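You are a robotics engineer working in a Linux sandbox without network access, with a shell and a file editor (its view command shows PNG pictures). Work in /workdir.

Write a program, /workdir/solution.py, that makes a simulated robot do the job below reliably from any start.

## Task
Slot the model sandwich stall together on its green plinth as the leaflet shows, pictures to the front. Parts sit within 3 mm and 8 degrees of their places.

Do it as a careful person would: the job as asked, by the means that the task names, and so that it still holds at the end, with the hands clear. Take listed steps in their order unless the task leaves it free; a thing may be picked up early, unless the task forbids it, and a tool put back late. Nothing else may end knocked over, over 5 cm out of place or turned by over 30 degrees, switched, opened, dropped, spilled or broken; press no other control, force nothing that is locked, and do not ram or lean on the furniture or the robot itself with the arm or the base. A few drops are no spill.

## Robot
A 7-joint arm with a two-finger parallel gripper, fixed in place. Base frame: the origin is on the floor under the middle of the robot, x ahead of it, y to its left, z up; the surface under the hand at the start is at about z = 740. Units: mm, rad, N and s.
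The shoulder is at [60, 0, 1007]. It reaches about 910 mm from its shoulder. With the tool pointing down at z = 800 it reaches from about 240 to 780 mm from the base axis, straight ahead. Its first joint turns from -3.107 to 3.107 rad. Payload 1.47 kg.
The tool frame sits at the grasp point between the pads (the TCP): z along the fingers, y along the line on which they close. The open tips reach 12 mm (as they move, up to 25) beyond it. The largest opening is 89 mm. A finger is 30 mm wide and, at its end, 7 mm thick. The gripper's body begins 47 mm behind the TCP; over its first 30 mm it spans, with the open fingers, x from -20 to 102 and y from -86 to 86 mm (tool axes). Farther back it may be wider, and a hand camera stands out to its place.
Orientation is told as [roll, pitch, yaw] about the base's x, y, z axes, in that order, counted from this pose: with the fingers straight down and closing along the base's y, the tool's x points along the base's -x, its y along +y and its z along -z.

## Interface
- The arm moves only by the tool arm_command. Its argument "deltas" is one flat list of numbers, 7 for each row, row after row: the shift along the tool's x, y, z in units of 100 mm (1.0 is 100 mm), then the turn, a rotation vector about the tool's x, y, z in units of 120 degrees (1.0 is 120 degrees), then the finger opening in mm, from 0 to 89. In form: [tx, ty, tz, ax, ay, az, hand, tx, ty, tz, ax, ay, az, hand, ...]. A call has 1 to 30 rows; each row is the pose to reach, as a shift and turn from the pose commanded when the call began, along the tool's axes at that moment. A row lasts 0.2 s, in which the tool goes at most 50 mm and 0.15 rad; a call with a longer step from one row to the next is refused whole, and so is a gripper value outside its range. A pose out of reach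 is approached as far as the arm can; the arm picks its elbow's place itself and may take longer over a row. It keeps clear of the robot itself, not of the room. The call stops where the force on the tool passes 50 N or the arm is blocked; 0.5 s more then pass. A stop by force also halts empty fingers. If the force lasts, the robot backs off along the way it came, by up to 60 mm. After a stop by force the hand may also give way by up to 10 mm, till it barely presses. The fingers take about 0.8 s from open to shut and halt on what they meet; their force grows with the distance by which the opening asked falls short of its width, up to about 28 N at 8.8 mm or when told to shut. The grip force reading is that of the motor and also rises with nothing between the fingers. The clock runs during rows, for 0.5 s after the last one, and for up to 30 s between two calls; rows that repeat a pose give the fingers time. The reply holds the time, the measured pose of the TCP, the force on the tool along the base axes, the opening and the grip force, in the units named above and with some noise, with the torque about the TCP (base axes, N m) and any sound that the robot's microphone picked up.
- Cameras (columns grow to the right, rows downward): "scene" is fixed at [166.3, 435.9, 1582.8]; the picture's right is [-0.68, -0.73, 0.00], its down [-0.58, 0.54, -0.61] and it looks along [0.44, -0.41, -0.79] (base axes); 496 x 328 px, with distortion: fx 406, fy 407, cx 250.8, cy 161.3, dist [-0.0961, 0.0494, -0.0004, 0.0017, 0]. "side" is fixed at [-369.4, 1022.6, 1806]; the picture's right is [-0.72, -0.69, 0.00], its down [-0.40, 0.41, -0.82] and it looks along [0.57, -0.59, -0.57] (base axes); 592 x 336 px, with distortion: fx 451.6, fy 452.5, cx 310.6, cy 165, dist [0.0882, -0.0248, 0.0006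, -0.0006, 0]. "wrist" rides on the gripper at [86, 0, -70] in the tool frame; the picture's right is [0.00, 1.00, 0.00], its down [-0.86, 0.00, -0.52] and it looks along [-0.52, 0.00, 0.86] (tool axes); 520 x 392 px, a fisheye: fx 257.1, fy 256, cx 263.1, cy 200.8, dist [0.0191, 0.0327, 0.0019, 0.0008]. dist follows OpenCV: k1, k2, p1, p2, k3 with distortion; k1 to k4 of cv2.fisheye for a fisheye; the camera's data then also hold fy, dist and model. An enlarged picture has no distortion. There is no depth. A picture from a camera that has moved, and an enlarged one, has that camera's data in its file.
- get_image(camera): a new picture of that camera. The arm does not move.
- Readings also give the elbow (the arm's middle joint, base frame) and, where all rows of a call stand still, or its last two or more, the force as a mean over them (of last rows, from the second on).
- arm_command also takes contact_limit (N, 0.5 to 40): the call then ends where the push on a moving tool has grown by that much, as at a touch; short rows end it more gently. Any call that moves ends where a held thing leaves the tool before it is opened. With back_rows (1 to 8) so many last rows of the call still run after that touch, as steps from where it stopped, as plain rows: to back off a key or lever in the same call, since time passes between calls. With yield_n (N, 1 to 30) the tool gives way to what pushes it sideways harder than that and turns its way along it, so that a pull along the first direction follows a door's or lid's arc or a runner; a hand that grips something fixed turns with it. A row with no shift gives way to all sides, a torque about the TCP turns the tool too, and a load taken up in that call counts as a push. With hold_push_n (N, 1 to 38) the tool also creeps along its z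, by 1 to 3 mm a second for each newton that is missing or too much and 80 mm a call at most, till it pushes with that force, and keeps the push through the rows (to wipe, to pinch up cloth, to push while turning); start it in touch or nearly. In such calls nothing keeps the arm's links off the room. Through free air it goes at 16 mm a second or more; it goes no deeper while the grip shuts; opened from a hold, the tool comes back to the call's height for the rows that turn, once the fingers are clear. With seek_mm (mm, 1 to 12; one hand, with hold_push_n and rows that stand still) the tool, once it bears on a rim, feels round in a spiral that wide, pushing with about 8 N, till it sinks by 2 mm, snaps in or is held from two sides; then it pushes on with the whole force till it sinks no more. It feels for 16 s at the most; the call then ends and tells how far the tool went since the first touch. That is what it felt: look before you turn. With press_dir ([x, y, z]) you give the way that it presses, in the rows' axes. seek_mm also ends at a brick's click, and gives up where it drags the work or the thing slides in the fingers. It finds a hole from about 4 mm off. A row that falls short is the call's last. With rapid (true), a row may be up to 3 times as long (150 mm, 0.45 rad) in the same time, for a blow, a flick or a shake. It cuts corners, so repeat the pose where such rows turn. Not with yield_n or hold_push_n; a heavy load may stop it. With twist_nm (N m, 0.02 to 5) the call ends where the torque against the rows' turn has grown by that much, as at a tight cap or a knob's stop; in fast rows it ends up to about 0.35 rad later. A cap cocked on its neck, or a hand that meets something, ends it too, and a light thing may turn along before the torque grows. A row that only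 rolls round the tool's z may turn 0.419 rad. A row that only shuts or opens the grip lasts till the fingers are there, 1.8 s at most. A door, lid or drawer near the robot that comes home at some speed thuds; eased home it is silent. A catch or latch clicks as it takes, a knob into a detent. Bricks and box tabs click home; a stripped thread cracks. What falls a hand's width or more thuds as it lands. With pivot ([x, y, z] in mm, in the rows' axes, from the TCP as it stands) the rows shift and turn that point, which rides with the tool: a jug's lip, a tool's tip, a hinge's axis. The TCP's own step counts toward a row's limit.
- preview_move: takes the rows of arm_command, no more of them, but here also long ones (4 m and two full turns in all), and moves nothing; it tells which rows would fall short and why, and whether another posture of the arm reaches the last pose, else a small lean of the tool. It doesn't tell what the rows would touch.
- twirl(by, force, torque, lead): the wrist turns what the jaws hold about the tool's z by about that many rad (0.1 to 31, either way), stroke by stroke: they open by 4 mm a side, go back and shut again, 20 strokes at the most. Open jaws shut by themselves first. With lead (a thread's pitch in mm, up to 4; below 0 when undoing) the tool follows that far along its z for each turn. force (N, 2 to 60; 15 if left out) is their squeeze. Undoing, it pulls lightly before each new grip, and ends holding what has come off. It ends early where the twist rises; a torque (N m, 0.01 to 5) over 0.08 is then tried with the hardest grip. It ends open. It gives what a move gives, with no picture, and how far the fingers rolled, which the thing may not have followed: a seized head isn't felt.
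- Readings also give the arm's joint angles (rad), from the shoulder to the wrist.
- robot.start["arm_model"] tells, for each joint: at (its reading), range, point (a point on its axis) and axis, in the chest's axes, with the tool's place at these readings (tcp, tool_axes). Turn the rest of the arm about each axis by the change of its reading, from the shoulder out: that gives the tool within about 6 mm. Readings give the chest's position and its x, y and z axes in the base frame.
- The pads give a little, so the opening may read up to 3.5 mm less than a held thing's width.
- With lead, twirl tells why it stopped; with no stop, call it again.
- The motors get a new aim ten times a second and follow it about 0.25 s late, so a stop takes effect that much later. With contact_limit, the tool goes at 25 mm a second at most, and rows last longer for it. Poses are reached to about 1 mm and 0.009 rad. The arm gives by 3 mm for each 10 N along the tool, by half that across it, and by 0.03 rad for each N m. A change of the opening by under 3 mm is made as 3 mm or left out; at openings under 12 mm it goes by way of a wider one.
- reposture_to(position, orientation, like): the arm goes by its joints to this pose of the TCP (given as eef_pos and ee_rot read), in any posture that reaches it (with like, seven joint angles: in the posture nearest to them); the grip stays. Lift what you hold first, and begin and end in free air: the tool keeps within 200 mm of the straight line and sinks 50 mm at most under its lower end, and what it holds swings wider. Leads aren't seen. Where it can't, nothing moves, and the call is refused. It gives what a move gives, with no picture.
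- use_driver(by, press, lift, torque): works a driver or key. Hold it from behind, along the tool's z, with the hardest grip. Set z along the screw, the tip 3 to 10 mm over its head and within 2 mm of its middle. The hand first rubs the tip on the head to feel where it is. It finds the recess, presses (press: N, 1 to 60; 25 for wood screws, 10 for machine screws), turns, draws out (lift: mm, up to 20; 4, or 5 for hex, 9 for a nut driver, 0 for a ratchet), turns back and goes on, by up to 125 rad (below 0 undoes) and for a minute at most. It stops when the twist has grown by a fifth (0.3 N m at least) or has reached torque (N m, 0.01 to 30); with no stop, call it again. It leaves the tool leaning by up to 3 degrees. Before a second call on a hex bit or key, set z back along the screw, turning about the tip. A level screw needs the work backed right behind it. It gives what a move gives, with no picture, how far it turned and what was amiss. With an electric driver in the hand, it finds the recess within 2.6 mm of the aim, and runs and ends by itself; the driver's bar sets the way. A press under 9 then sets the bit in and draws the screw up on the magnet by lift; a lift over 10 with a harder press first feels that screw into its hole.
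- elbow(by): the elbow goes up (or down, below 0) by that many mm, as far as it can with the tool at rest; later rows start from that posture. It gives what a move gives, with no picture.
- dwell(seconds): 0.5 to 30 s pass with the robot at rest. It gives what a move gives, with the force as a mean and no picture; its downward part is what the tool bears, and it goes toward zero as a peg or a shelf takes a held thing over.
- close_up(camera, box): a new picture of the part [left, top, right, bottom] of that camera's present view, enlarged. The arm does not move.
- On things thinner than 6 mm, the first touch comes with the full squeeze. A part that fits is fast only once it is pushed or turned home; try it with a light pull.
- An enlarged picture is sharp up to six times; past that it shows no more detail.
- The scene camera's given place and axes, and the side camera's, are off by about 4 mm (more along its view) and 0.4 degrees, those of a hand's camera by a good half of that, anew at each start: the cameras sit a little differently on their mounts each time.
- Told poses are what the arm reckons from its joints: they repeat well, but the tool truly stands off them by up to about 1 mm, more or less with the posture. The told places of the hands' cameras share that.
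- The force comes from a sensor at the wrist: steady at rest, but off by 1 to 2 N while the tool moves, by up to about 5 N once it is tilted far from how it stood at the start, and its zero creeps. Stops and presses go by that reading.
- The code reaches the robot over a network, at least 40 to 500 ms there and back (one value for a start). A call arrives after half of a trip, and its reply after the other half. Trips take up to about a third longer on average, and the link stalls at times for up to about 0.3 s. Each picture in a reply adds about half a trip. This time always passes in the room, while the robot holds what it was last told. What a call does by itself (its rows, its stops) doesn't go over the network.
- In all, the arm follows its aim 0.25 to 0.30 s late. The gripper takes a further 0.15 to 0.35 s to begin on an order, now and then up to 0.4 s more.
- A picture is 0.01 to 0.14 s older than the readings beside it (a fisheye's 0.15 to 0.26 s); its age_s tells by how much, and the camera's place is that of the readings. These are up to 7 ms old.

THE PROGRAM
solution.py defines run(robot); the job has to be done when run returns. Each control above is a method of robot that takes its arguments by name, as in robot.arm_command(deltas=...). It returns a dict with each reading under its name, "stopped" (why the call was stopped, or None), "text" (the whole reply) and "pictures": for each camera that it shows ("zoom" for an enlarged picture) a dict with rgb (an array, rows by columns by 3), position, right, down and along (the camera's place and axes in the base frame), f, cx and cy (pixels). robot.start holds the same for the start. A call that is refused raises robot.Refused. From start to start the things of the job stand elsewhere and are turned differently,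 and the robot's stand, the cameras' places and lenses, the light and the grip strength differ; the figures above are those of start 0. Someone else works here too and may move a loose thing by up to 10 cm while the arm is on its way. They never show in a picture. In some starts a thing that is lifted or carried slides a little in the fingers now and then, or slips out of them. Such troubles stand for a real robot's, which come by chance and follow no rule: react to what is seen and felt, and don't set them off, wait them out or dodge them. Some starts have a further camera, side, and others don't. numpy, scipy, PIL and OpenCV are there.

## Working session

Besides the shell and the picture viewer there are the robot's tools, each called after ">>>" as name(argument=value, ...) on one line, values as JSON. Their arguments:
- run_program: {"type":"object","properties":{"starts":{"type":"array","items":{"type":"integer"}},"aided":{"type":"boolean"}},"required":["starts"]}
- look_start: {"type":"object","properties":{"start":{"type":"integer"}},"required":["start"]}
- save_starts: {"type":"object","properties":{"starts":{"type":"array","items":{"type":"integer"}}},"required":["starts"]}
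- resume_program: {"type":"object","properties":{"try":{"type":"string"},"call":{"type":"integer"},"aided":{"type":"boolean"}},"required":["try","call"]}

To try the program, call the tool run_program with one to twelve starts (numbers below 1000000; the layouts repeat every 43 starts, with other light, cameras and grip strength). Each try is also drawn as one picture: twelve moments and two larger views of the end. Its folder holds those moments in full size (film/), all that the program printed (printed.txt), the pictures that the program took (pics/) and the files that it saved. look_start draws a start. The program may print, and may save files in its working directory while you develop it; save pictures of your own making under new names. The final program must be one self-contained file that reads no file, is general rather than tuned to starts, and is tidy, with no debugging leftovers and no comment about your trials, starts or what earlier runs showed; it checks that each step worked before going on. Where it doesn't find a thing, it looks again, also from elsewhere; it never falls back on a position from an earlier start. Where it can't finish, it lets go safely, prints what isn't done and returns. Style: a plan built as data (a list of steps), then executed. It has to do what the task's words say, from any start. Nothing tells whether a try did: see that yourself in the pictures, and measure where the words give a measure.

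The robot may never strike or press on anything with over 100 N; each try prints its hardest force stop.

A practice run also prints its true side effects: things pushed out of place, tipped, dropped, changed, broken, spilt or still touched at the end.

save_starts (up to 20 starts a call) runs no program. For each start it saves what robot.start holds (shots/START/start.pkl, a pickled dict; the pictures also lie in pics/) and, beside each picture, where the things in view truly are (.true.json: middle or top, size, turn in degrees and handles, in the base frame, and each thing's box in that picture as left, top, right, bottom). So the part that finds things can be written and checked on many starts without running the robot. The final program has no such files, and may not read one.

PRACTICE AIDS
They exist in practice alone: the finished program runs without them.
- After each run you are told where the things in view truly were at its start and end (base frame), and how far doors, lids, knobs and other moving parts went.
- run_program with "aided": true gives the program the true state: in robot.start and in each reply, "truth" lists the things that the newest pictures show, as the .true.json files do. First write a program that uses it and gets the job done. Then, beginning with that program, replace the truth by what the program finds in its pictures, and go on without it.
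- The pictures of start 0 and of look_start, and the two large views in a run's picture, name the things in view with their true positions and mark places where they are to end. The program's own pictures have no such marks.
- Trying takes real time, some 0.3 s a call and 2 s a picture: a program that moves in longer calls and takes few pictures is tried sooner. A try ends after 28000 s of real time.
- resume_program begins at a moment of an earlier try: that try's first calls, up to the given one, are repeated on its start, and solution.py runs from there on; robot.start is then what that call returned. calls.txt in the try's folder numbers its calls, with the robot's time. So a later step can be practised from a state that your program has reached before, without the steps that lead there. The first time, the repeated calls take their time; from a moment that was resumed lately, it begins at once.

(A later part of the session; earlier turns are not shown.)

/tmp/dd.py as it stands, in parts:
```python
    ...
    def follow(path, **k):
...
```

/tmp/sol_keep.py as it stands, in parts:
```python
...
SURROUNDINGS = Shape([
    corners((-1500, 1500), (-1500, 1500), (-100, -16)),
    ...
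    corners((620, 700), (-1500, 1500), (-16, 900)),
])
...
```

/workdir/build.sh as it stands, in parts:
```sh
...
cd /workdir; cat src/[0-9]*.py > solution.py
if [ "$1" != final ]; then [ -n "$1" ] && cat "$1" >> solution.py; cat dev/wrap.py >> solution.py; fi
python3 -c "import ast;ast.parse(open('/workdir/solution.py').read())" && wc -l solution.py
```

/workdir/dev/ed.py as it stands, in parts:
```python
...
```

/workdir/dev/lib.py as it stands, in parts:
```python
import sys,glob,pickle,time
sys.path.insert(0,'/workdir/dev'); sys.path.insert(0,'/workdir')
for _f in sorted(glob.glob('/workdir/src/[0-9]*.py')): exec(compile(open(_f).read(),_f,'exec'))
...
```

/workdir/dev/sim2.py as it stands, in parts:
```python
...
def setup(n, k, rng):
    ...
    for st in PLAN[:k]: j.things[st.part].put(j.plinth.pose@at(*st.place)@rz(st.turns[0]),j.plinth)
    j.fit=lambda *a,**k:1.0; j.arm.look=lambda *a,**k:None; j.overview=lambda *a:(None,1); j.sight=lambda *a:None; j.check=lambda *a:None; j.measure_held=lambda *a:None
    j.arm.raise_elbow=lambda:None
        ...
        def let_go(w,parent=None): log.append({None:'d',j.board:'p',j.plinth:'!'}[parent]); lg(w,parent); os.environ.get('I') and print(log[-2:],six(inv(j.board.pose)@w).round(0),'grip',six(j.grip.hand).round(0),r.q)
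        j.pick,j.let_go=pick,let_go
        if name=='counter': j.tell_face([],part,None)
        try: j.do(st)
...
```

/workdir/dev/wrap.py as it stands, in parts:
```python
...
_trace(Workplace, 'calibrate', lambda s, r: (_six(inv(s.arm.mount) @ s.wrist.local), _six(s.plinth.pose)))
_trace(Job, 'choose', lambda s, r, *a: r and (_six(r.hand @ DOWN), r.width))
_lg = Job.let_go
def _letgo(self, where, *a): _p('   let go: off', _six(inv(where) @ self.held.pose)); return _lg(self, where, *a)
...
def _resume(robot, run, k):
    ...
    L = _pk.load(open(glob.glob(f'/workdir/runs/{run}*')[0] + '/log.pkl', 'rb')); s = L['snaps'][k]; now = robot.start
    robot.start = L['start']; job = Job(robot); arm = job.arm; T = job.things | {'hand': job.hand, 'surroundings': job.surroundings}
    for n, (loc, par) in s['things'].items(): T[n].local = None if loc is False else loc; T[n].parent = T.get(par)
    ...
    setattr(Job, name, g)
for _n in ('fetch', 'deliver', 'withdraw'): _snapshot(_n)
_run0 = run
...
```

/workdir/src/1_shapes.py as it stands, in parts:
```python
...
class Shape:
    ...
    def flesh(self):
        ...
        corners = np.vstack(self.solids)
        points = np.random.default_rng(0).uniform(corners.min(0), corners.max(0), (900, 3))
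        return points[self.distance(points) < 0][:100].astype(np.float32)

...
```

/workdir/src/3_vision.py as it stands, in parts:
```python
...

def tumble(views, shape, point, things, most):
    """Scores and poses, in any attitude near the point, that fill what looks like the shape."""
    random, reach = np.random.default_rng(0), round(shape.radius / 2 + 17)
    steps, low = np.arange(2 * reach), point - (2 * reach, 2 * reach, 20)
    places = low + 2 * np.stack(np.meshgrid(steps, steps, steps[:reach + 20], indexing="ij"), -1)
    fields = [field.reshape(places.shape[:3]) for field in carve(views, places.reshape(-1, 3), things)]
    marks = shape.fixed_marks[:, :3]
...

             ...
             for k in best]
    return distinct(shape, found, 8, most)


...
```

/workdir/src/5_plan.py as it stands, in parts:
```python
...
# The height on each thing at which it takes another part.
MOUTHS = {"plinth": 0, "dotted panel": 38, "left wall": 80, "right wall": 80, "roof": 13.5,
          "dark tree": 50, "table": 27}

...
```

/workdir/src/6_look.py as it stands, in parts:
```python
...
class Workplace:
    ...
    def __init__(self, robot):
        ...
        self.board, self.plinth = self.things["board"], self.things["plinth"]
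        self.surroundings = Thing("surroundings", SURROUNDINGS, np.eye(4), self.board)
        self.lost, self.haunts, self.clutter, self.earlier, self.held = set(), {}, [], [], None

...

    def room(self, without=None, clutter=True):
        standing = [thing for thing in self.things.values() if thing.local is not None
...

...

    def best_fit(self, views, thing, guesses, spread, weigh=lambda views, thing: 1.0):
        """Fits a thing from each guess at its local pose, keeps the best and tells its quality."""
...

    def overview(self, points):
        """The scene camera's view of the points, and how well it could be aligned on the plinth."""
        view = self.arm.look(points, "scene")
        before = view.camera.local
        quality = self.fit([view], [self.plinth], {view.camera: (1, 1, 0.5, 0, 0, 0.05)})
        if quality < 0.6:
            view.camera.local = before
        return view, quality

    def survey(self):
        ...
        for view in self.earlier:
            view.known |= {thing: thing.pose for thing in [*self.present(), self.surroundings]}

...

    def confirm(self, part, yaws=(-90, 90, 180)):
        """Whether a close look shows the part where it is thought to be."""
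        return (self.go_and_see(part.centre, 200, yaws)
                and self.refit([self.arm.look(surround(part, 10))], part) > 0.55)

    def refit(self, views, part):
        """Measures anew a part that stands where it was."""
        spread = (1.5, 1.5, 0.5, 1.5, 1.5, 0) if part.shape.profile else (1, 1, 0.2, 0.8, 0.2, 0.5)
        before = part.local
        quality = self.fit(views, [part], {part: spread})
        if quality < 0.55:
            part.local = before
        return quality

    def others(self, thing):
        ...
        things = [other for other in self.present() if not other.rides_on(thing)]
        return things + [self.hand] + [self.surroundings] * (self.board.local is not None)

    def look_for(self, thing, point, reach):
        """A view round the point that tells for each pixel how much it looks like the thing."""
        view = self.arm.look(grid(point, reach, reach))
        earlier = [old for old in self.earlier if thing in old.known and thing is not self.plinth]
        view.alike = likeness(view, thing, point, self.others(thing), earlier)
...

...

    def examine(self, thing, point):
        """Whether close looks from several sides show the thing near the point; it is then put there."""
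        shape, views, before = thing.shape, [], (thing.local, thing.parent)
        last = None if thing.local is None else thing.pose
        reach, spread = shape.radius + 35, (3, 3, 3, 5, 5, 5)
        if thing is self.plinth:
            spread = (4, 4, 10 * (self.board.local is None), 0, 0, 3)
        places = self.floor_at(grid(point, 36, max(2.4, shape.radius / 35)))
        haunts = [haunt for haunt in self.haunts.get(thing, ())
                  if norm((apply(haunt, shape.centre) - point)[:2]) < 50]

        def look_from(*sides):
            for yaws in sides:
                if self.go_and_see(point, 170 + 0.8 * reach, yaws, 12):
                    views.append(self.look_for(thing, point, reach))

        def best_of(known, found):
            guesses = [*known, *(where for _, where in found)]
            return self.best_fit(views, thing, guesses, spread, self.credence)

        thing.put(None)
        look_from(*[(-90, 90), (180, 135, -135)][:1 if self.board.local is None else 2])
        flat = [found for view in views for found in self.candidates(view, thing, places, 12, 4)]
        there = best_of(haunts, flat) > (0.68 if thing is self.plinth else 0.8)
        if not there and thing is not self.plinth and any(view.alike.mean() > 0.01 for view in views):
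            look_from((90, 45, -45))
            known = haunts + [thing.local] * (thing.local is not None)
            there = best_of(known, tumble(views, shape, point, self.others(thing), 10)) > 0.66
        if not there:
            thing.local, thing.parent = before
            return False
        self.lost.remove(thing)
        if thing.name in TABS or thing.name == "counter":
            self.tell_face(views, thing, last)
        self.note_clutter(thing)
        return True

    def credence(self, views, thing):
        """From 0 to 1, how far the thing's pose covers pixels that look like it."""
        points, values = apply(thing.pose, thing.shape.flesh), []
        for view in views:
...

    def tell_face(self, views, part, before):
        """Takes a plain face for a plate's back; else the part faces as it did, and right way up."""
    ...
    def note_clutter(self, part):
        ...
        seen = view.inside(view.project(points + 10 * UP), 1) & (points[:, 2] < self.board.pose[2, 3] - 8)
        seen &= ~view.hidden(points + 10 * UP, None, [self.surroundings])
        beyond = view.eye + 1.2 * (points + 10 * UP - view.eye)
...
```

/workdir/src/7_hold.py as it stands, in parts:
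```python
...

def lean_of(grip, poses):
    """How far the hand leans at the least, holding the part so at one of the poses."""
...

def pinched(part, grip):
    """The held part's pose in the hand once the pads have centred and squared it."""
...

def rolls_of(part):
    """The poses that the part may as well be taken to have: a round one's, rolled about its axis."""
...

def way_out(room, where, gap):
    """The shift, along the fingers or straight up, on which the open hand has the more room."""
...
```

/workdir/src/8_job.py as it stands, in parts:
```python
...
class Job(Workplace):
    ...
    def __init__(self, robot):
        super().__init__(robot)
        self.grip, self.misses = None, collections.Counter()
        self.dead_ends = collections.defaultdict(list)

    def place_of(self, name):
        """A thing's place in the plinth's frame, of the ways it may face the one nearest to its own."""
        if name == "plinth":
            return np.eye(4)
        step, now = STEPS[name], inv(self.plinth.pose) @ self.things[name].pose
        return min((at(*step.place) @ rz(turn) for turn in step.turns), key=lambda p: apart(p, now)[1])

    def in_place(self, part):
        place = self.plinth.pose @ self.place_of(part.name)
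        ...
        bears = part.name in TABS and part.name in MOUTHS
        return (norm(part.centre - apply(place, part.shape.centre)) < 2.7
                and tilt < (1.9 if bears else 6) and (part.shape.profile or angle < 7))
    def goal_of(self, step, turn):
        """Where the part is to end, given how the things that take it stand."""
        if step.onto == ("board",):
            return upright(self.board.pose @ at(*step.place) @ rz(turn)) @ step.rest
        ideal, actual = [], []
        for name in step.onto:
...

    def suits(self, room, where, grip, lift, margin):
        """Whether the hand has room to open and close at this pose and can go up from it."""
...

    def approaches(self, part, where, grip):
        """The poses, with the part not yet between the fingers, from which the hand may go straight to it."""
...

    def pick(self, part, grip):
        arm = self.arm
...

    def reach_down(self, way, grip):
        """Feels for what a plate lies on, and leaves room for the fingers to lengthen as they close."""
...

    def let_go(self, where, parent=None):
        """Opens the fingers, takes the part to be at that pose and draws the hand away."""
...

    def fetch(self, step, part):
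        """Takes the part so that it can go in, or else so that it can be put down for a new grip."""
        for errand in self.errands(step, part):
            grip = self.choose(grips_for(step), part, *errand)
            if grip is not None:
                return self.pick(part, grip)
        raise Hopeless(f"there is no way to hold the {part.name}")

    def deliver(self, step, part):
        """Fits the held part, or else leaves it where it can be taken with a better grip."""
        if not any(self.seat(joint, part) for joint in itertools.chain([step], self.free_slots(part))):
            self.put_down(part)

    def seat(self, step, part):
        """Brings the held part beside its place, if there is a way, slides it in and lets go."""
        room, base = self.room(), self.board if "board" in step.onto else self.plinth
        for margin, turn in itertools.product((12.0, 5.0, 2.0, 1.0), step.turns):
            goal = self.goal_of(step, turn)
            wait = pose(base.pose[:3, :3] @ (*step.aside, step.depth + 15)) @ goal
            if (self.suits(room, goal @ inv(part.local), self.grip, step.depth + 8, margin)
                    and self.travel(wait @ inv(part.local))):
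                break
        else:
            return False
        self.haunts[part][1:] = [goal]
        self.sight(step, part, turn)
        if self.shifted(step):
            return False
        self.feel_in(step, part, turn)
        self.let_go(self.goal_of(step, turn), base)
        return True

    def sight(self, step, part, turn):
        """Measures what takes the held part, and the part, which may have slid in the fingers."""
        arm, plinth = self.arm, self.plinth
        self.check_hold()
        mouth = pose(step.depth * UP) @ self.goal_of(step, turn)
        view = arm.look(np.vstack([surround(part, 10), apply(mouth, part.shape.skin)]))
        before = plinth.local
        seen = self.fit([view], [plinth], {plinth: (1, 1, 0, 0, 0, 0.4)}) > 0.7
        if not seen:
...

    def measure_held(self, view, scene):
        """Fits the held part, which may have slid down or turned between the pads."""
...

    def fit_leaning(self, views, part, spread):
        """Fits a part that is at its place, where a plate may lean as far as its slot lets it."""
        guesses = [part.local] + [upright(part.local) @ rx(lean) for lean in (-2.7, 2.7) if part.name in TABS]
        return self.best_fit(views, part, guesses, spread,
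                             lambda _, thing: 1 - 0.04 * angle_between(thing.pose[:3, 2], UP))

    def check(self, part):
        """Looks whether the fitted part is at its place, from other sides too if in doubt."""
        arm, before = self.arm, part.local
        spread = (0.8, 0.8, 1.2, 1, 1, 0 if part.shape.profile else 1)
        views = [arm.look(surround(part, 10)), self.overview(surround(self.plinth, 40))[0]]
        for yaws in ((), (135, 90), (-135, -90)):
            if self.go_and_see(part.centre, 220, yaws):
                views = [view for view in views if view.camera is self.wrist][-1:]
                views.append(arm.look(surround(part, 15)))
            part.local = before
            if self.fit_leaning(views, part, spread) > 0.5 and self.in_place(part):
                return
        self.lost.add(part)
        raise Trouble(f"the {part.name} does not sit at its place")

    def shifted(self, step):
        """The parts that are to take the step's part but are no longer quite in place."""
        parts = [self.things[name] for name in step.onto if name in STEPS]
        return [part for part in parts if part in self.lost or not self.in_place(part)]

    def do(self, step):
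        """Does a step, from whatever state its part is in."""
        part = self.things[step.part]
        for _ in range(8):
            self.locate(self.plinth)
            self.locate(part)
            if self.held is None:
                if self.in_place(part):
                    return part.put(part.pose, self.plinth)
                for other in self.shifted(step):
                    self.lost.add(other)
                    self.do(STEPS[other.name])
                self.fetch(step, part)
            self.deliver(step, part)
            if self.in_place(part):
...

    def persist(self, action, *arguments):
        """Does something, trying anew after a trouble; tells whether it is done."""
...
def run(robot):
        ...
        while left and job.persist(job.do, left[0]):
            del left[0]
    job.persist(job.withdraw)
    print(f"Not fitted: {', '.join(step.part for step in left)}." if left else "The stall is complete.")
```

```bash
cd /workdir; cat > /tmp/e1.py <<'E'
import sys; sys.path.insert(0,'/workdir/dev')
from ed import *
sub('src/1_shapes.py',
("""        points = np.random.default_rng(0).uniform(corners.min(0), corners.max(0), (900, 3))
        return points[self.distance(points) < 0][:100].astype(np.float32)""",
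"""        points = np.random.default_rng(0).uniform(corners.min(0), corners.max(0), (3000, 3))
        return points[self.distance(points) < 0][:300].astype(np.float32)"""))
sub('src/3_vision.py',
('''def tumble(views, shape, point, things, most):
    """Scores and poses, in any attitude near the point, that fill what looks like the shape."""
    random, reach = np.random.default_rng(0), round(shape.radius / 2 + 17)
    steps, low = np.arange(2 * reach), point - (2 * reach, 2 * reach, 20)
    places = low + 2 * np.stack(np.meshgrid(steps, steps, steps[:reach + 20], indexing="ij"), -1)
''','''def tumble(views, shape, point, height, things):
    """Scores and poses, in any attitude over the point, that fill what looks like the shape."""
    random, reach = np.random.default_rng(0), round(shape.radius / 2 + 17)
    steps, low = np.arange(2 * reach), point - (2 * reach, 2 * reach, 20)
    levels = np.arange(max(reach, height // 2 + 8) + 20)
    places = low + 2 * np.stack(np.meshgrid(steps, steps, levels, indexing="ij"), -1)
'''),
("    return distinct(shape, found, 8, most)","    return distinct(shape, found, 8, 10)"))
sub('src/6_look.py',
('''        self.surroundings = Thing("surroundings", SURROUNDINGS, np.eye(4), self.board)
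''','''        self.surroundings = Thing("surroundings", surroundings(143), np.eye(4), self.board)
        self.backdrop = Thing("backdrop", surroundings(190), np.eye(4), self.board)
'''),
('''    def room(self, without=None, clutter=True):''','''    def fitted(self):
        return [thing for thing in self.present() if thing.parent is self.plinth]

    def room(self, without=None, clutter=True):'''),
('''        """The scene camera's view of the points, and how well it could be aligned on the plinth."""
        view = self.arm.look(points, "scene")
        before = view.camera.local
        quality = self.fit([view], [self.plinth], {view.camera: (1, 1, 0.5, 0, 0, 0.05)})
        if quality < 0.6:
            view.camera.local = before
        return view, quality
''','''        """The scene camera's view of the points, aligned on the plinth if that shows well."""
        view = self.arm.look(np.vstack([points, surround(self.plinth, 0)]), "scene")
        self.adjust([view], self.plinth, view.camera, (1, 1, 0.5, 0, 0, 0.05), 0.8)
        return view
'''),
('''    def best_fit(self,''','''    def adjust(self, views, shown, mover, spread, least):
        """Keeps a fit if it has at least that quality, and tells whether it has."""
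        before = mover.local
        if self.fit(views, [shown], {mover: spread}) >= least:
            return True
        mover.local = before
        return False

    def best_fit(self,'''),
("for thing in [*self.present(), self.surroundings]}","for thing in [*self.present(), self.backdrop]}"),
('''        return (self.go_and_see(part.centre, 200, yaws)
                and self.refit([self.arm.look(surround(part, 10))], part) > 0.55)
''','''        return self.go_and_see(part.centre, 200) and self.refit(part)
'''),
("    def confirm(self, part, yaws=(-90, 90, 180)):","    def confirm(self, part):"),
('''    def refit(self, views, part):
        """Measures anew a part that stands where it was."""
        spread = (1.5, 1.5, 0.5, 1.5, 1.5, 0) if part.shape.profile else (1, 1, 0.2, 0.8, 0.2, 0.5)
        before = part.local
        quality = self.fit(views, [part], {part: spread})
        if quality < 0.55:
            part.local = before
        return quality
''','''    def refit(self, part):
        """Measures a part anew from where the hand is, and tells whether it is still there."""
        spread = (1.5, 1.5, 0.5, 1.5, 1.5, 0) if part.shape.profile else (1, 1, 0.2, 0.8, 0.2, 0.5)
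        return self.adjust([self.arm.look(surround(part, 9))], part, part, spread, 0.55)

    def refit_plinth(self, views):
        """Measures the plinth, which may have been pushed a little, and tells whether that worked."""
        return any(self.adjust(views, self.plinth, self.plinth, spread, least) for spread, least
                   in (((1, 1, 0, 0, 0, 0.4), 0.8), ((6, 6, 0, 0, 0, 4), 0.85)))
'''),
("[self.hand] + [self.surroundings] *","[self.hand] + [self.backdrop] *"),
('''    def look_for(self, thing, point, reach):
        """A view round the point that tells for each pixel how much it looks like the thing."""
        view = self.arm.look(grid(point, reach, reach))
''','''    def look_for(self, thing, point, reach, height=0):
        """A view round the point that tells for each pixel how much it looks like the thing."""
        view = self.arm.look(np.vstack([grid(point + z * UP, reach, reach) for z in (0, height)]))
'''),
("seen &= ~view.hidden(points + 10 * UP, None, [self.surroundings])",
 """seen &= apply(inv(self.board.pose), points)[:, 1] > -330
        seen &= ~view.hidden(points + 10 * UP, None, [self.surroundings])"""),
)
cut('src/6_look.py','    def examine(self','    def tell_face(','''    def examine(self, thing, point):
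        """Whether close looks from several sides show the thing near the point; it is then put there."""
        shape, views = thing.shape, []
        last = None if thing.local is None else thing.pose
        reach, spread = shape.radius + 35, (3, 3, 3, 5, 5, 5)
        if thing is self.plinth:
            spread = (4, 4, 10 * (self.board.local is None), 0, 0, 3)
        places = self.floor_at(grid(point, 36, max(2.4, shape.radius / 35)))
        haunts = [haunt for haunt in self.haunts.get(thing, ())
                  if norm((apply(haunt, shape.centre) - point)[:2]) < 50]
        stall = np.vstack([point, *(apply(part.pose, part.shape.skin) for part in self.fitted())]) - point
        height = stall[norm(stall[:, :2], axis=1) < 45, 2].max()

        def look_from(*sides):
            for yaws in sides:
                if self.go_and_see(point + height / 2 * UP, 170 + 0.8 * reach, yaws, 12):
                    views.append(self.look_for(thing, point, reach, height))

        def best_of(known, found=()):
            guesses = [*known, *(where for _, where in found)]
            return self.best_fit(views, thing, guesses, spread, self.credence)

        thing.put(last)
        look_from(*[(-90, 90), (180, 135, -135)][:1 if self.board.local is None else 2])
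        flat = [found for view in views for found in self.candidates(view, thing, places, 12, 4)]
        there = best_of(haunts, flat) > (0.68 if thing is self.plinth else 0.8)
        if not there and thing is not self.plinth and any(view.alike.mean() > 0.01 for view in views):
            look_from((90, 45, -45))
            best_of([*haunts, thing.local], tumble(views, shape, point, height, self.others(thing)))
            flips = (np.eye(4), rx(180), ry(180), rz(180))
            there = best_of(thing.local @ pose(shape.centre) @ flip @ pose(-shape.centre)
                            for flip in flips) > 0.66
        if not there:
            thing.local = last
            return False
        self.lost.remove(thing)
        if thing.name in TABS or thing.name == "counter":
            self.tell_face(views, thing, last)
        self.note_clutter(thing)
        return True

    def credence(self, views, thing):
        """From 0 to 1, how far the thing's pose covers pixels that look like it and keeps out of others."""
        points, others, values = apply(thing.pose, thing.shape.flesh), self.others(thing), []
        for view in views:
            seen = view.inside(view.project(points), 1) & ~view.hidden(points, None, others)
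            values += list(view.sample(view.alike, points[seen]))
        if len(values) < len(points) / 2:
            return 0.0
        sunk = np.any([other.shape.distance(apply(inv(other.pose), points)) < -0.3
                       for other in others if other is not self.hand] or [False], 0).mean()
        slotted = any(mismatch(thing.shape, thing.pose, haunt) < 8 for haunt in self.haunts.get(thing, ()))
        return min(1.0, np.mean(values) / 0.3) * (1 if slotted else np.interp(sunk, (0.015, 0.1), (1, 0.4)))

''')
cut('src/7_hold.py','def lean_of(','def pinched(','')
cut('src/7_hold.py','def rolls_of(','def way_out(','''def rolls_of(shape, where):
    """The poses that a part may as well be taken to have: a round one's, rolled about its axis."""
    if not shape.profile:
        return [where]
    if abs(where[2, 2]) < 0.98:
        where = where @ rz(np.degrees(np.arctan2(where[2, 1], where[2, 0])))
    rolls = [where @ rz(roll) for roll in ANY]
    return sorted((r for r in rolls if abs(r[2, 1]) < 0.3), key=lambda r: round(abs(r[2, 1]), 1))


''')
open('/workdir/src/7_hold.py','a').write('''

def suits(chain, room, where, grip, lift, margin):
    """Whether the hand has room to open and close at this pose and can go up from it."""
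    states = (0, grip.opening), (lift / 2, grip.opening), (0, grip.width)
    return (where[2, 2] < -0.3 and where[2, 0] > -0.72
            and all(room.left(pose(UP * z) @ where, gap, enough=margin + 1) > margin for z, gap in states)
            and all(chain.solve(pose(UP * z) @ where) is not None for z in (lift, 0)))


@dataclass(eq=False)
class Halt:
    """Where a part may be left: the pose in which it rests, and that in which it is let go."""
    rest: np.ndarray
    where: np.ndarray = None
    cost: float = 0
    step: Step = None       # the joint that takes it there; on the bench there is none
    turn: float = 0


class Ways:
    """Plans how a part gets to its place: at once, or with new grips at one or two stopovers."""

    def __init__(self, job, step):
        self.job, self.step, self.part = job, step, job.things[step.part]
        self.rooms = [job.room(self.part)] + [job.room(self.part, clutter=False)] * bool(job.clutter)
        self.take, self.leave, self.leads_on = map(functools.cache, (self.take, self.leave, self.leads_on))

    def halts_at(self, step, cost=0):
        for turn in step.turns:
            goal = self.job.goal_of(step, turn)
            yield Halt(goal, goal, cost, step, turn)

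    def bench_halts(self):
        """The stopovers at the two best spots before the board: near by, and away from other things."""
        job, shape = self.job, self.part.shape
        points = job.floor_at(apply(job.board.pose, corners(range(-200, 201, 50), (-235,), (0,))))
        room = np.min([other.shape.distance(apply(inv(other.pose), points + 8 * UP))
                       for other in job.present() + job.clutter if other is not self.part], 0)
        order = np.argsort(norm(points - self.part.centre, axis=1) - 10 * np.minimum(room, 100))
        for rank, (stopover, rest) in enumerate(STOPOVERS[self.part.name].items()):
            pairs = zip(lying(shape, [rest], 30), lying(shape, [stopover], 30))
            for point, (rest, where) in itertools.product(points[order[:2]], pairs):
                yield Halt(pose(point) @ rest, pose(point + 4 * UP) @ where, 60 + 2 * rank)

    @functools.cached_property
    def ends(self):
        return list(self.halts_at(self.step))

    @functools.cached_property
    def stopovers(self):
        """The free slots and the spots on the bench where the part has not yet been left in vain."""
        part = self.part
        halts = [halt for cost, parking in parkings(part.name) for halt in self.halts_at(parking, cost)
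                 if self.rooms[0].around(part.shape, pose(15 * UP) @ halt.where, 4) > 3]
        halts += self.bench_halts()
        for halt in halts:
            halt.cost += 0.04 * norm(halt.where[:2, 3]) + 0.05 * apart(halt.where, part.pose)[1]
        return [halt for halt in halts if all(max(np.divide(apart(halt.where, used), (60, 25))) > 1
                                              for used in self.job.used[part])]

    def take(self, halt, grip, room, margin):
        """The pose in which the part, resting there, can be taken with the grip, or None."""
        return next((roll for roll in rolls_of(self.part.shape, halt.rest)
                     if suits(self.job.arm.chain, room, roll @ grip.hand, grip, 30, margin)), None)

    def leave(self, halt, grip, room, margin):
        """Whether the part, held with the grip, can be left there."""
        lift = halt.step.depth + 8 if halt.step else 21
        return suits(self.job.arm.chain, room, halt.where @ pose(grip.reach) @ grip.hand, grip, lift, margin)

    def leads_on(self, halt, stops):
        """Whether the part gets from the halt to its place with that many stopovers."""
        return any(self.moves(grips_for(self.step), halt, stops, (2,)))

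    def moves(self, grips, start, stops, margins):
        """Each grip, pose and next halt for a way with that many stopovers, the best first.

        The start is None if the part is held already. Less room, and more lean of the hand, cost extra.
        """
        def leans(poses):
            return np.degrees(np.arccos(np.clip(-np.array(poses)[:, 2] @ fingers, -1, 1)))

        halts, shape = self.stopovers if stops else self.ends, self.part.shape
        fingers = np.array([grip.hand[:, 2] for grip in grips]).T
        first = leans(rolls_of(shape, start.rest)).min(0) if start else 0
        second = leans([halt.where for halt in halts])
        steepest = [[56 if halt.step and not shape.profile else 72] for halt in halts]
        cost = np.add.outer([halt.cost for halt in halts],
                            [grip.cost + 25 * self.job.misses[self.part, grip.width] for grip in grips])
        cost += np.where((first > 72) | (second > steepest), np.inf, 0.7 * np.hypot(first, second))
        levels = [(15 * k, self.rooms[0], margin) for k, margin in enumerate(margins)]
        levels += [(200, room, margins[-1]) for room in self.rooms[1:]]
        cost = np.add.outer([level[0] for level in levels], cost).round()
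        order = np.argsort(cost, axis=None, kind="stable")[:np.isfinite(cost).sum()]
        for i, j, k in zip(*np.unravel_index(order, cost.shape)):
            level, halt, grip = levels[i][1:], halts[j], grips[k]
            taken = self.take(start, grip, *level) if start else self.part.pose
            if (taken is not None and self.leave(halt, grip, *level)
                    and (not stops or self.leads_on(halt, stops - 1))):
                yield grip, taken, halt

    def plans(self, grips, start, margins):
        for stops in range(3):
            yield from self.moves(grips, start, stops, margins)

    def shifts(self):
        """Level shifts along which nothing is in the part's way, those into the open first."""
        job, part, found = self.job, self.part, []
        standing = Room([other for other in job.present() + job.clutter
                         if other not in (part, job.board, job.plinth)])
        for heading in range(0, 360, 30):
            for length in range(10, 101, 10):
                shift = rz(heading)[:3, 0] * length
                if self.rooms[-1].around(part.shape, pose(shift + 2.5 * UP) @ part.pose, 1) < 0:
                    break
                room = standing.around(part.shape, pose(shift) @ part.pose, 70)
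                cost = 0.15 * length + 0.15 * abs(norm((part.centre + shift)[:2]) - 500) - room
                found += [(cost, heading, length)] * (length in (30, 60, 100))
        return [(heading, length) for _, heading, length in sorted(found)]

    def pushes(self):
        """The shifts that shut fingers can give the part, each with their pose behind it, 4 mm up."""
        part, alone = self.part, Room([self.part])
        foot = np.r_[part.centre[:2], apply(part.pose, part.shape.skin)[:, 2].min()]
        leans = [(0, 0, 0)] + [rz(way)[:3, 0] * lean for lean in (20, 38) for way in range(0, 360, 45)]
        for heading, length in self.shifts():
            way = rz(heading)[:3, 0]
            for lean, yaw in itertools.product(leans, (90, 270, 0, 180)):
                turn = pose(turn=lean) @ rz(heading + yaw) @ DOWN @ at(0, 0, -tip_of(0))
                lowest = apply(turn, hand_shape(0).skin)[:, 2].min()
                backs = (pose(foot - lowest * UP - back * way) @ turn for back in range(6, 200, 3))
                start = pose(4 * UP) @ next(back for back in backs if alone.left(back, 0, enough=5) > 4)
                path = [pose(way * gone) @ start for gone in range(0, length + 5, 8)]
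                if (all(self.rooms[-1].left(where, 0, enough=4) > 2.5 for where in path)
                        and all(self.job.arm.chain.solve(where) is not None for where in (start, path[-1]))):
                    yield way * length, start
                    break
''')
cut('src/8_job.py','    def suits(','    def approaches(','')
cut('src/8_job.py','    def pick(','    def reach_down(','''    def fetch(self, step, part):
        """Takes the part so that it can go in, at once or after new grips; tells whether it could."""
        barred = set()
        for grip, where, _ in Ways(self, step).plans(grips_for(step), Halt(part.pose), (5, 2)):
            if grip not in barred and any(self.way_to(near, grip.opening)
                                          for near in self.approaches(part, where, grip)):
                self.doubt |= norm(part.centre - self.plinth.centre) < 150 and part.parent is None
                part.put(where)
                self.pick(part, grip)
                return True
            barred.add(grip)
            if len(barred) > 15:
                break
        return False

    def come_near(self, part, grip):
        if not any(self.travel(near, grip.opening) for near in self.approaches(part, part.pose, grip)):
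            raise Trouble(f"there is no way to the {part.name}")

    def grasp(self, part, grip):
        """Goes straight to the part and closes the fingers; tells whether they hold it."""
        arm, goal = self.arm, part.pose @ grip.hand
        if not all(arm.line(stop, contact_limit=5) for stop in (between(goal, arm.pose, 0.12), goal)):
            return False
        if grip.by_edges:
            self.reach_down(part.pose[:3, :3] @ grip.reach, grip)
        arm.fingers(grip.shut)
        return grip.holds(arm.gap) and arm.gap < grip.width + 2

    def pick(self, part, grip):
        self.haunts[part] = [part.pose]
        self.come_near(part, grip)
        if not self.refit(part):
            self.lost.add(part)
            raise Trouble(f"the {part.name} is not where it was")
        if not self.grasp(part, grip):
            self.misses[part, grip.width] += 1
            self.lost.add(part)
            raise Trouble(f"the fingers did not get hold of the {part.name}")
        self.held, self.grip, self.haunts[part] = part, grip, [part.pose]
        part.put(part.pose, self.hand)
        part.local = pinched(part, grip)
        self.arm.shift(UP * 24, step=4, contact_limit=12)
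        self.check_hold()

''')
cut('src/8_job.py','    def let_go(','    def measure_held(','''    def draw_back(self):
        self.arm.shift(way_out(self.room(), self.arm.pose, self.arm.gap), step=7, contact_limit=6)

    def let_go(self, where, parent=None):
        """Opens the fingers, takes the part to be at that pose and draws the hand away."""
        self.arm.fingers(self.grip.opening)
        self.held.put(where, parent)
        self.held = None
        self.draw_back()

    def nudge(self, step, part):
        """Pushes a part that cannot be taken as it lies into the open."""
        arm, ways = self.arm, Ways(self, step)
        pushes = list(itertools.islice(ways.pushes(), 8))
        good = ((shift, start) for stops in range(2) for shift, start in pushes
                if ways.leads_on(Halt(pose(shift) @ part.pose), stops))
        for shift, start in itertools.chain(good, pushes):
            if self.travel(pose(way_out(self.room(), start, 0)) @ start, 0):
                break
        else:
            raise Hopeless(f"there is no way to hold the {part.name}")
        self.doubt = True
        self.lost.add(part)
        if not arm.line(start, step=6, contact_limit=3):
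            raise Trouble(f"the fingers met something beside the {part.name}")
        arm.shift(UP * (3.5 if arm.shift(-6.5 * UP, step=1.5, contact_limit=2) else 1.3))
        before = arm.pose[:3, 3]
        arm.shift(shift + 4 * unit(shift), step=5, contact_limit=3)
        arm.shift(3 * UP - 4 * unit(shift))
        part.put(pose((arm.pose[:3, 3] - before) * (1, 1, 0)) @ part.pose)
        self.haunts[part] = [part.pose]
        self.draw_back()

    def deliver(self, step, part):
        """Fits the held part, or else leaves it where it can be taken with a better grip."""
        grip = Grip(inv(part.local), self.grip.width, 0)
        for _, _, halt in Ways(self, step).plans([grip], None, (12, 5, 2, 1)):
            if self.seat(halt.step, part, halt.turn) if halt.step else self.put_down(part, halt.where):
                self.used[part].append(halt.where)
                return
        raise Trouble(f"there is no place for the {part.name}")

    def put_down(self, part, spot):
        """Brings the held part over a spot on the bench, if there is a way, and lowers it till it touches."""
        arm, goal = self.arm, spot @ inv(part.local)
        if not self.travel(pose(21 * UP) @ goal):
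            return False
        arm.line(pose(8 * UP) @ goal)
        self.check_hold()
        self.measure_held(arm.look(surround(part, 12)), self.overview(surround(part, 12)))
        arm.shift(-22 * UP, step=2, contact_limit=2, rest=0)
        self.check_hold()
        self.let_go(pose((part.centre - apply(spot, part.shape.centre)) * (1, 1, 0) - 4 * UP) @ spot)
        return True

    def seat(self, step, part, turn):
        """Brings the held part beside its place, if there is a way, slides it in and lets go."""
        base, goal = self.board if "board" in step.onto else self.plinth, self.goal_of(step, turn)
        wait = pose(base.pose[:3, :3] @ (*step.aside, step.depth + 15)) @ goal
        self.haunts[part][1:] = [goal]
        if self.shifted(step) or not self.travel(wait @ inv(part.local)):
            return False
        self.sight(step, part, turn)
        if self.shifted(step):
            return False
        self.feel_in(step, part, turn)
        self.let_go(self.goal_of(step, turn), base)
        return True

    def sight(self, step, part, turn):
        """Measures what takes the held part, and the part, which may have slid in the fingers."""
        self.check_hold()
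        mouth = pose(step.depth * UP) @ self.goal_of(step, turn)
        view = self.arm.look(np.vstack([surround(part, 10), apply(mouth, part.shape.skin)]))
        seen = self.refit_plinth([view])
        scene = self.overview(surround(part, 15))
        seen = seen or self.refit_plinth([scene])
        for name in step.onto:
            if name != "plinth":
                thing = self.things[name]
                tilt = min(0.4, 28 / thing.shape.radius)
                seen |= self.fit_leaning([view], thing, (0.4, 0.4, 0.1, tilt, tilt / 2, tilt)) > 0.8
        if not seen and "board" not in step.onto:
            self.lost.add(self.plinth)
            raise Trouble("the plinth is not where it was")
        self.measure_held(view, scene)

''')
cut('src/8_job.py','    def fit_leaning(','    def persist(','''    def fit_leaning(self, views, part, spread):
        """Fits a part that is at its place, where plates may lean as far as their slots let them."""
        guesses = [part.local]
        if part.name in TABS:
            guesses += [upright(part.local) @ rx(lean) for lean in (-3, 3)]
        if part.name in ("roof", "sign"):
            guesses += [self.place_of(part.name) @ at(x, 0, 0) for x in (-4, 0, 4)]
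        return self.best_fit(views, part, guesses, spread,
                             lambda _, thing: 1 - 0.03 * angle_between(thing.pose[:3, 2], UP))

    def check(self, part):
        """Looks whether the fitted part is at its place, from other sides too if in doubt."""
        arm, before = self.arm, part.local
        spread = (0.8, 0.8, 1.2, 1, 1, 0 if part.shape.profile else 1)
        views = [arm.look(surround(part, 10)), self.overview(surround(self.plinth, 40))]
        for yaws in ((), (135, 90), (-135, -90)):
            if self.go_and_see(part.centre, 220, yaws):
                views = [view for view in views if view.camera is self.wrist][-1:]
                views.append(arm.look(surround(part, 15)))
            part.local = before
            if self.fit_leaning(views, part, spread) > 0.5 and self.in_place(part):
                return
        self.lost.add(part)
        raise Trouble(f"the {part.name} does not sit at its place")

    def inspect(self):
        """Looks the stall over from two sides, and sets straight what has come to lean."""
        arm, plinth = self.arm, self.plinth
        self.locate(plinth)
        for _ in range(3):
            points = np.vstack([surround(thing, 12) for thing in (plinth, *self.fitted())])
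            views = [arm.look(points) for yaws in ((-120, -90, -150), (120, 90, 150))
                     if self.go_and_see(plinth.centre + 45 * UP, 270, yaws, 10)]
            if not self.refit_plinth(views):
                self.find(plinth)
            leaning = [part for part in self.fitted() if self.leans(views, part)]
            if not any(self.straighten(part) for part in reversed(leaning)):
                break
        self.doubt = False

    def leans(self, views, part):
        """Measures a fitted part, and tells whether it surely stands too far off."""
        before = part.local
        if self.fit_leaning(views, part, (0.8, 0.8, 0.3, 1, 0.5, 0 if part.shape.profile else 0.7)) < 0.6:
            part.local = before
            return False
        return not part.shape.profile and not self.in_place(part, 2.2)

    def straighten(self, part):
        """Takes a fitted part, if there is room for that, and moves it back without lifting it."""
        arm, room, place = self.arm, self.room(part), self.plinth.pose @ self.place_of(part.name)
        grips = sorted((grip for grip in grips_for(STEPS[part.name]) if grip.cost < 10),
                       key=lambda grip: grip.cost + 0.5 * angle_between(grip.hand[:3, 2], -UP))
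        grip = next((grip for grip in grips
                     if suits(arm.chain, room, part.pose @ grip.hand, grip, 30, 3)), None)
        if grip is None:
            return False
        self.come_near(part, grip)
        if self.grasp(part, grip):
            arm.line(place @ grip.hand, step=1.5, contact_limit=5)
            part.put(place, self.plinth)
        arm.fingers(grip.opening)
        self.draw_back()
        return True

    def shifted(self, step):
        """The parts that are to take the step's part but are no longer quite in place."""
        parts = [self.things[name] for name in step.onto if name in STEPS]
        return [part for part in parts if part in self.lost or not self.in_place(part)]

    def do(self, step):
        """Does a step, from whatever state its part is in."""
        part = self.things[step.part]
        for _ in range(10):
            self.locate(self.plinth)
            self.locate(part)
            if self.held is None:
                if self.in_place(part):
                    return part.put(part.pose, self.plinth)
                if self.fitted() and self.doubt or self.shifted(step):
                    self.inspect()
                for other in self.shifted(step):
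                    self.lost.add(other)
                    self.do(STEPS[other.name])
                if not self.fetch(step, part):
                    self.nudge(step, part)
                    continue
            self.deliver(step, part)
            if self.in_place(part):
                return self.check(part)
            self.haunts[part] = [part.pose]
            self.lost.add(part)
        raise Hopeless(f"no grip on the {part.name} lets it go in")

    def recover(self):
        """Gets the hand clear after a trouble, and notes a part that has left it."""
        arm = self.arm
        arm.follow([arm.pose], rest=4)
        self.doubt |= norm((arm.pose[:3, 3] - self.plinth.centre)[:2]) < 200 if self.fitted() else False
        if self.held is None:
            arm.fingers(arm.gap + 10 if arm.opening < arm.gap - 1 else arm.opening)
        elif not self.grip.holds(arm.gap):
            self.held.put(self.held.pose)
            self.lost.add(self.held)
            self.used[self.held].clear()
            self.held = None
        arm.shift(UP * 30, step=5, contact_limit=10)

''')
sub('src/8_job.py',
("""        self.grip, self.misses = None, collections.Counter()
        self.dead_ends = collections.defaultdict(list)
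""","""        self.grip, self.doubt = None, False
        self.misses, self.used = collections.Counter(), collections.defaultdict(list)
"""),
("    def in_place(self, part):","    def in_place(self, part, within=2.7):"),
("part.shape.centre)) < 2.7","part.shape.centre)) < within"),
("""        if step.onto == ("board",):
            return upright(self.board.pose @ at(*step.place) @ rz(turn)) @ step.rest
""","""        if step.onto[0] not in STEPS:
            return upright(self.things[step.onto[0]].pose @ at(*step.place) @ rz(turn)) @ step.rest
"""),
('''        if name == "plinth":
            return np.eye(4)
''',''),
("""            del left[0]
""","""            del left[0]
        job.persist(job.inspect) if not left else None
"""))
sub('src/5_plan.py',('MOUTHS = {"plinth": 0, "dotted panel": 38, "left wall": 80, "right wall": 80, "roof": 13.5,\n          "dark tree": 50, "table": 27}',
 'MOUTHS = {"dotted panel": 38, "left wall": 80, "right wall": 80, "roof": 13.5, "dark tree": 50, "table": 27}'))
sub('src/8_job.py',("""        job.persist(job.inspect) if not left else None
""","""    if not left:
        job.persist(job.inspect)
"""))
E
python3 /tmp/e1.py && cat src/[0-9]*.py > /tmp/all.py && python3 -m pyflakes /tmp/all.py; grep -n "self.fitted()" src/*.py
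```

```text
src/6_look.py:248:        stall = np.vstack([point, *(apply(part.pose, part.shape.skin) for part in self.fitted())]) - point
src/8_job.py:286:            points = np.vstack([surround(thing, 12) for thing in (plinth, *self.fitted())])
src/8_job.py:291:            leaning = [part for part in self.fitted() if self.leans(views, part)]
src/8_job.py:335:                if self.fitted() and self.doubt or self.shifted(step):
src/8_job.py:354:        self.doubt |= norm((arm.pose[:3, 3] - self.plinth.centre)[:2]) < 200 if self.fitted() else False
python3.13: No module named pyflakes
```

```bash
cd /workdir; cat > /tmp/e2.py <<'E'
import sys; sys.path.insert(0,'/workdir/dev')
from ed import *
sub('dev/wrap.py',
("_trace(Job, 'choose', lambda s, r, *a: r and (_six(r.hand @ DOWN), r.width))\n",
"""_trace(Job, 'fetch', lambda s, r, *a: r and (_six(s.grip.hand @ DOWN).round(0), s.grip.width, s.grip.by_edges))
_trace(Job, 'nudge', lambda s, r, st, part: part.centre)
_trace(Job, 'seat', lambda s, r, st, *a: (r, st.onto, st.place, turn_of(st.rest).round(0)))
_trace(Job, 'straighten', lambda s, r, *a: r)
_trace(Job, 'inspect', lambda s, r: '; '.join(f"{t.name} {(apply(t.local, t.shape.centre) - apply(s.place_of(t.name), t.shape.centre)).round(1)} {angle_between(t.pose[:3, 2], UP):.1f}" for t in s.fitted()))
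"""),
("T = job.things | {'hand': job.hand, 'surroundings': job.surroundings}","T = job.things | {'hand': job.hand, 'surroundings': job.backdrop, 'backdrop': job.backdrop}"),
("for _n in ('fetch', 'deliver', 'withdraw'): _snapshot(_n)","for _n in ('fetch', 'deliver', 'inspect', 'withdraw'): _snapshot(_n)"))
sub('dev/sim2.py',
("j.overview=lambda *a:(None,1);","j.overview=lambda *a:None; j.inspect=lambda:None;"),
("        j.pick,j.let_go=pick,let_go\n","""        j.pick,j.let_go=pick,let_go; nd=j.nudge
        def nudge(st,p): r.width=0; c=p.centre; nd(st,p); log.append('N'); os.environ.get('I') and print('nudge',c,p.centre)
        j.nudge=nudge
"""))
E
python3 /tmp/e2.py; cd dev; (timeout 500 python3 sim2.py 8 1 wall panel counter roof sign > /tmp/a.txt 2>&1 &  timeout 500 python3 sim2.py 8 1 tree table parasol chalk > /tmp/b.txt 2>&1; wait); cat /tmp/a.txt /tmp/b.txt
```

```text
Traceback (most recent call last):
  File "/workdir/dev/sim2.py", line 44, in <module>
    try: j.do(st)
         ~~~~^^^^
  File "/workdir/src/8_job.py", line 340, in do
    if not self.fetch(step, part):
           ~~~~~~~~~~^^^^^^^^^^^^
  File "/workdir/src/8_job.py", line 69, in fetch
    for grip, where, _ in Ways(self, step).plans(grips_for(step), Halt(part.pose), (5, 2)):
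                          ~~~~~~~~~~~~~~~~~~~~~~^^^^^^^^^^^^^^^^^^^^^^^^^^^^^^^^^^^^^^^^^^
  File "/workdir/src/7_hold.py", line 216, in plans
    yield from self.moves(grips, start, stops, margins)
  File "/workdir/src/7_hold.py", line 202, in moves
    cost += np.where((first > 72) | (second > steepest), np.inf, 0.7 * np.hypot(first, second))
numpy._core._exceptions._UFuncOutputCastingError: Cannot cast ufunc 'add' output from dtype('float64') to dtype('int64') with casting rule 'same_kind'
Traceback (most recent call last):
  File "/workdir/dev/sim2.py", line 44, in <module>
    try: j.do(st)
         ~~~~^^^^
  File "/workdir/src/8_job.py", line 340, in do
    if not self.fetch(step, part):
           ~~~~~~~~~~^^^^^^^^^^^^
  File "/workdir/src/8_job.py", line 69, in fetch
    for grip, where, _ in Ways(self, step).plans(grips_for(step), Halt(part.pose), (5, 2)):
                          ~~~~~~~~~~~~~~~~~~~~~~^^^^^^^^^^^^^^^^^^^^^^^^^^^^^^^^^^^^^^^^^^
  File "/workdir/src/7_hold.py", line 216, in plans
    yield from self.moves(grips, start, stops, margins)
  File "/workdir/src/7_hold.py", line 202, in moves
    cost += np.where((first > 72) | (second > steepest), np.inf, 0.7 * np.hypot(first, second))
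numpy._core._exceptions._UFuncOutputCastingError: Cannot cast ufunc 'add' output from dtype('float64') to dtype('int64') with casting rule 'same_kind'
```

```bash
cd /workdir; sed -i 's/        cost += np.where((first > 72)/        cost = cost + np.where((first > 72)/' src/7_hold.py; export OMP_NUM_THREADS=1 OPENBLAS_NUM_THREADS=1; cd dev; (timeout 550 python3 sim2.py 8 1 wall panel counter roof sign > /tmp/a.txt 2>&1 &  timeout 550 python3 sim2.py 8 1 tree table parasol chalk > /tmp/b.txt 2>&1; wait); cat /tmp/a.txt /tmp/b.txt
```

```text
    back wall layout 42 i 5 [-124.   80.    2.  -32. -108.  108.] [-141.   53.    2.] E<there is no place for >
    back wall layout 32 i 7 [-213.  107.    2.  -47.   96.  -96.] [-188.   87.    2.] N<there is no way to hol>
back wall {'EdE!F!': 2, 'E!F!': 4, 'E<there is no place for >': 1, 'N<there is no way to hol>': 1} 346
dark tree {'E!F!': 1, 'EdE!F!': 6, 'E!': 1} 437
```

```bash
cd /workdir/dev; export OMP_NUM_THREADS=1 OPENBLAS_NUM_THREADS=1; (I=0 timeout 250 python3 -m cProfile -s cumtime sim2.py 8 1 "dark tree" 2>&1 | head -48 | cut -c1-150 > /tmp/a.txt &  I=5 timeout 250 python3 -m cProfile -s cumtime sim2.py 8 1 "back wall" 2>&1 | head -36 | cut -c1-150 > /tmp/b.txt; wait); cat /tmp/a.txt /tmp/b.txt
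```

```text
['E', '!'] [-78. -87.  16.   0.   0.   0.] grip [  0. -31.  45. -96. -96. -47.] [ 0.54  0.09 -0.05  2.5  -2.2   0.47  2.58]
['F', '!'] [ 66. -17.  16.   0.   0.   0.] grip [  -1.   -0.   61. -180.    0.   -8.] [ 0.17  0.43 -0.05  1.74 -0.08  0.98  1.74]
dark tree {'E!F!': 1} 6
         2709897 function calls (2693573 primitive calls) in 6.221 seconds

   Ordered by: cumulative time

   ncalls  tottime  percall  cumtime  percall filename:lineno(function)
    409/1    0.005    0.000    6.223    6.223 {built-in method builtins.exec}
        1    0.001    0.001    6.223    6.223 sim2.py:1(<module>)
        1    0.000    0.000    4.857    4.857 8_job.py:326(do)
        9    0.000    0.000    3.654    0.406 6_look.py:63(way_to)
        9    0.001    0.000    3.654    0.406 4_arm.py:197(route)
        7    0.000    0.000    3.509    0.501 6_look.py:68(travel)
     1876    0.110    0.000    3.052    0.002 4_arm.py:146(around)
     1269    0.009    0.000    2.952    0.002 4_arm.py:157(left)
       32    0.012    0.000    2.459    0.077 4_arm.py:177(rows_through)
        2    0.000    0.000    2.420    1.210 8_job.py:154(deliver)
        2    0.000    0.000    2.210    1.105 8_job.py:176(seat)
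    37060    0.545    0.000    2.147    0.000 1_shapes.py:189(distance)
        2    0.001    0.000    2.146    1.073 8_job.py:66(fetch)
       57    0.004    0.000    1.686    0.030 __init__.py:1(<module>)
      505    0.113    0.000    1.606    0.003 4_arm.py:32(solve)
       70    0.000    0.000    1.160    0.017 {built-in method builtins.any}
    37060    1.119    0.000    1.119    0.000 {method 'reduceat' of 'numpy.ufunc' objects}
       16    0.002    0.000    1.100    0.069 4_arm.py:165(ladder)
        2    0.000    0.000    0.909    0.455 6_look.py:86(go_and_see)
     3730    0.284    0.000    0.853    0.000 4_arm.py:21(forward)
        8    0.000    0.000    0.824    0.103 7_hold.py:214(plans)
    14/10    0.006    0.000    0.824    0.082 7_hold.py:187(moves)
    492/2    0.003    0.000    0.668    0.334 <frozen importlib._bootstrap>:1349(_find_and_load)
    491/2    0.002    0.000    0.668    0.334 <frozen importlib._bootstrap>:1304(_find_and_load_unlocked)
    472/2    0.002    0.000    0.667    0.334 <frozen importlib._bootstrap>:911(_load_unlocked)
    384/2    0.001    0.000    0.667    0.334 <frozen importlib._bootstrap_external>:1017(exec_module)
   1169/6    0.003    0.000    0.667    0.111 <frozen importlib._bootstrap>:480(_call_with_frames_removed)
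        1    0.001    0.001    0.665    0.665 lib.py:1(<module>)
     5805    0.194    0.000    0.650    0.000 1_shapes.py:74(turn_of)
        2    0.000    0.000    0.594    0.297 sim2.py:38(pick)
        2    0.000    0.000    0.594    0.297 8_job.py:95(pick)
        1    0.000    0.000    0.590    0.590 1_shapes.py:1(<module>)
      787    0.001    0.000    0.588    0.001 {built-in method builtins.all}
    33195    0.165    0.000    0.569    0.000 1_shapes.py:33(pose)
      104    0.001    0.000    0.564    0.005 7_hold.py:114(suits)
        2    0.000    0.000    0.532    0.266 8_job.py:81(come_near)
        4    0.000    0.000    0.532    0.133 8_job.py:82(<genexpr>)
        4    0.000    0.000    0.516    0.129 8_job.py:70(<genexpr>)
    84283    0.501    0.000    0.501    0.000 {method 'reduce' of 'numpy.ufunc' objects}
   366/71    0.001    0.000    0.500    0.007 <frozen importlib._bootstrap>:1398(_handle_fromlist)
```

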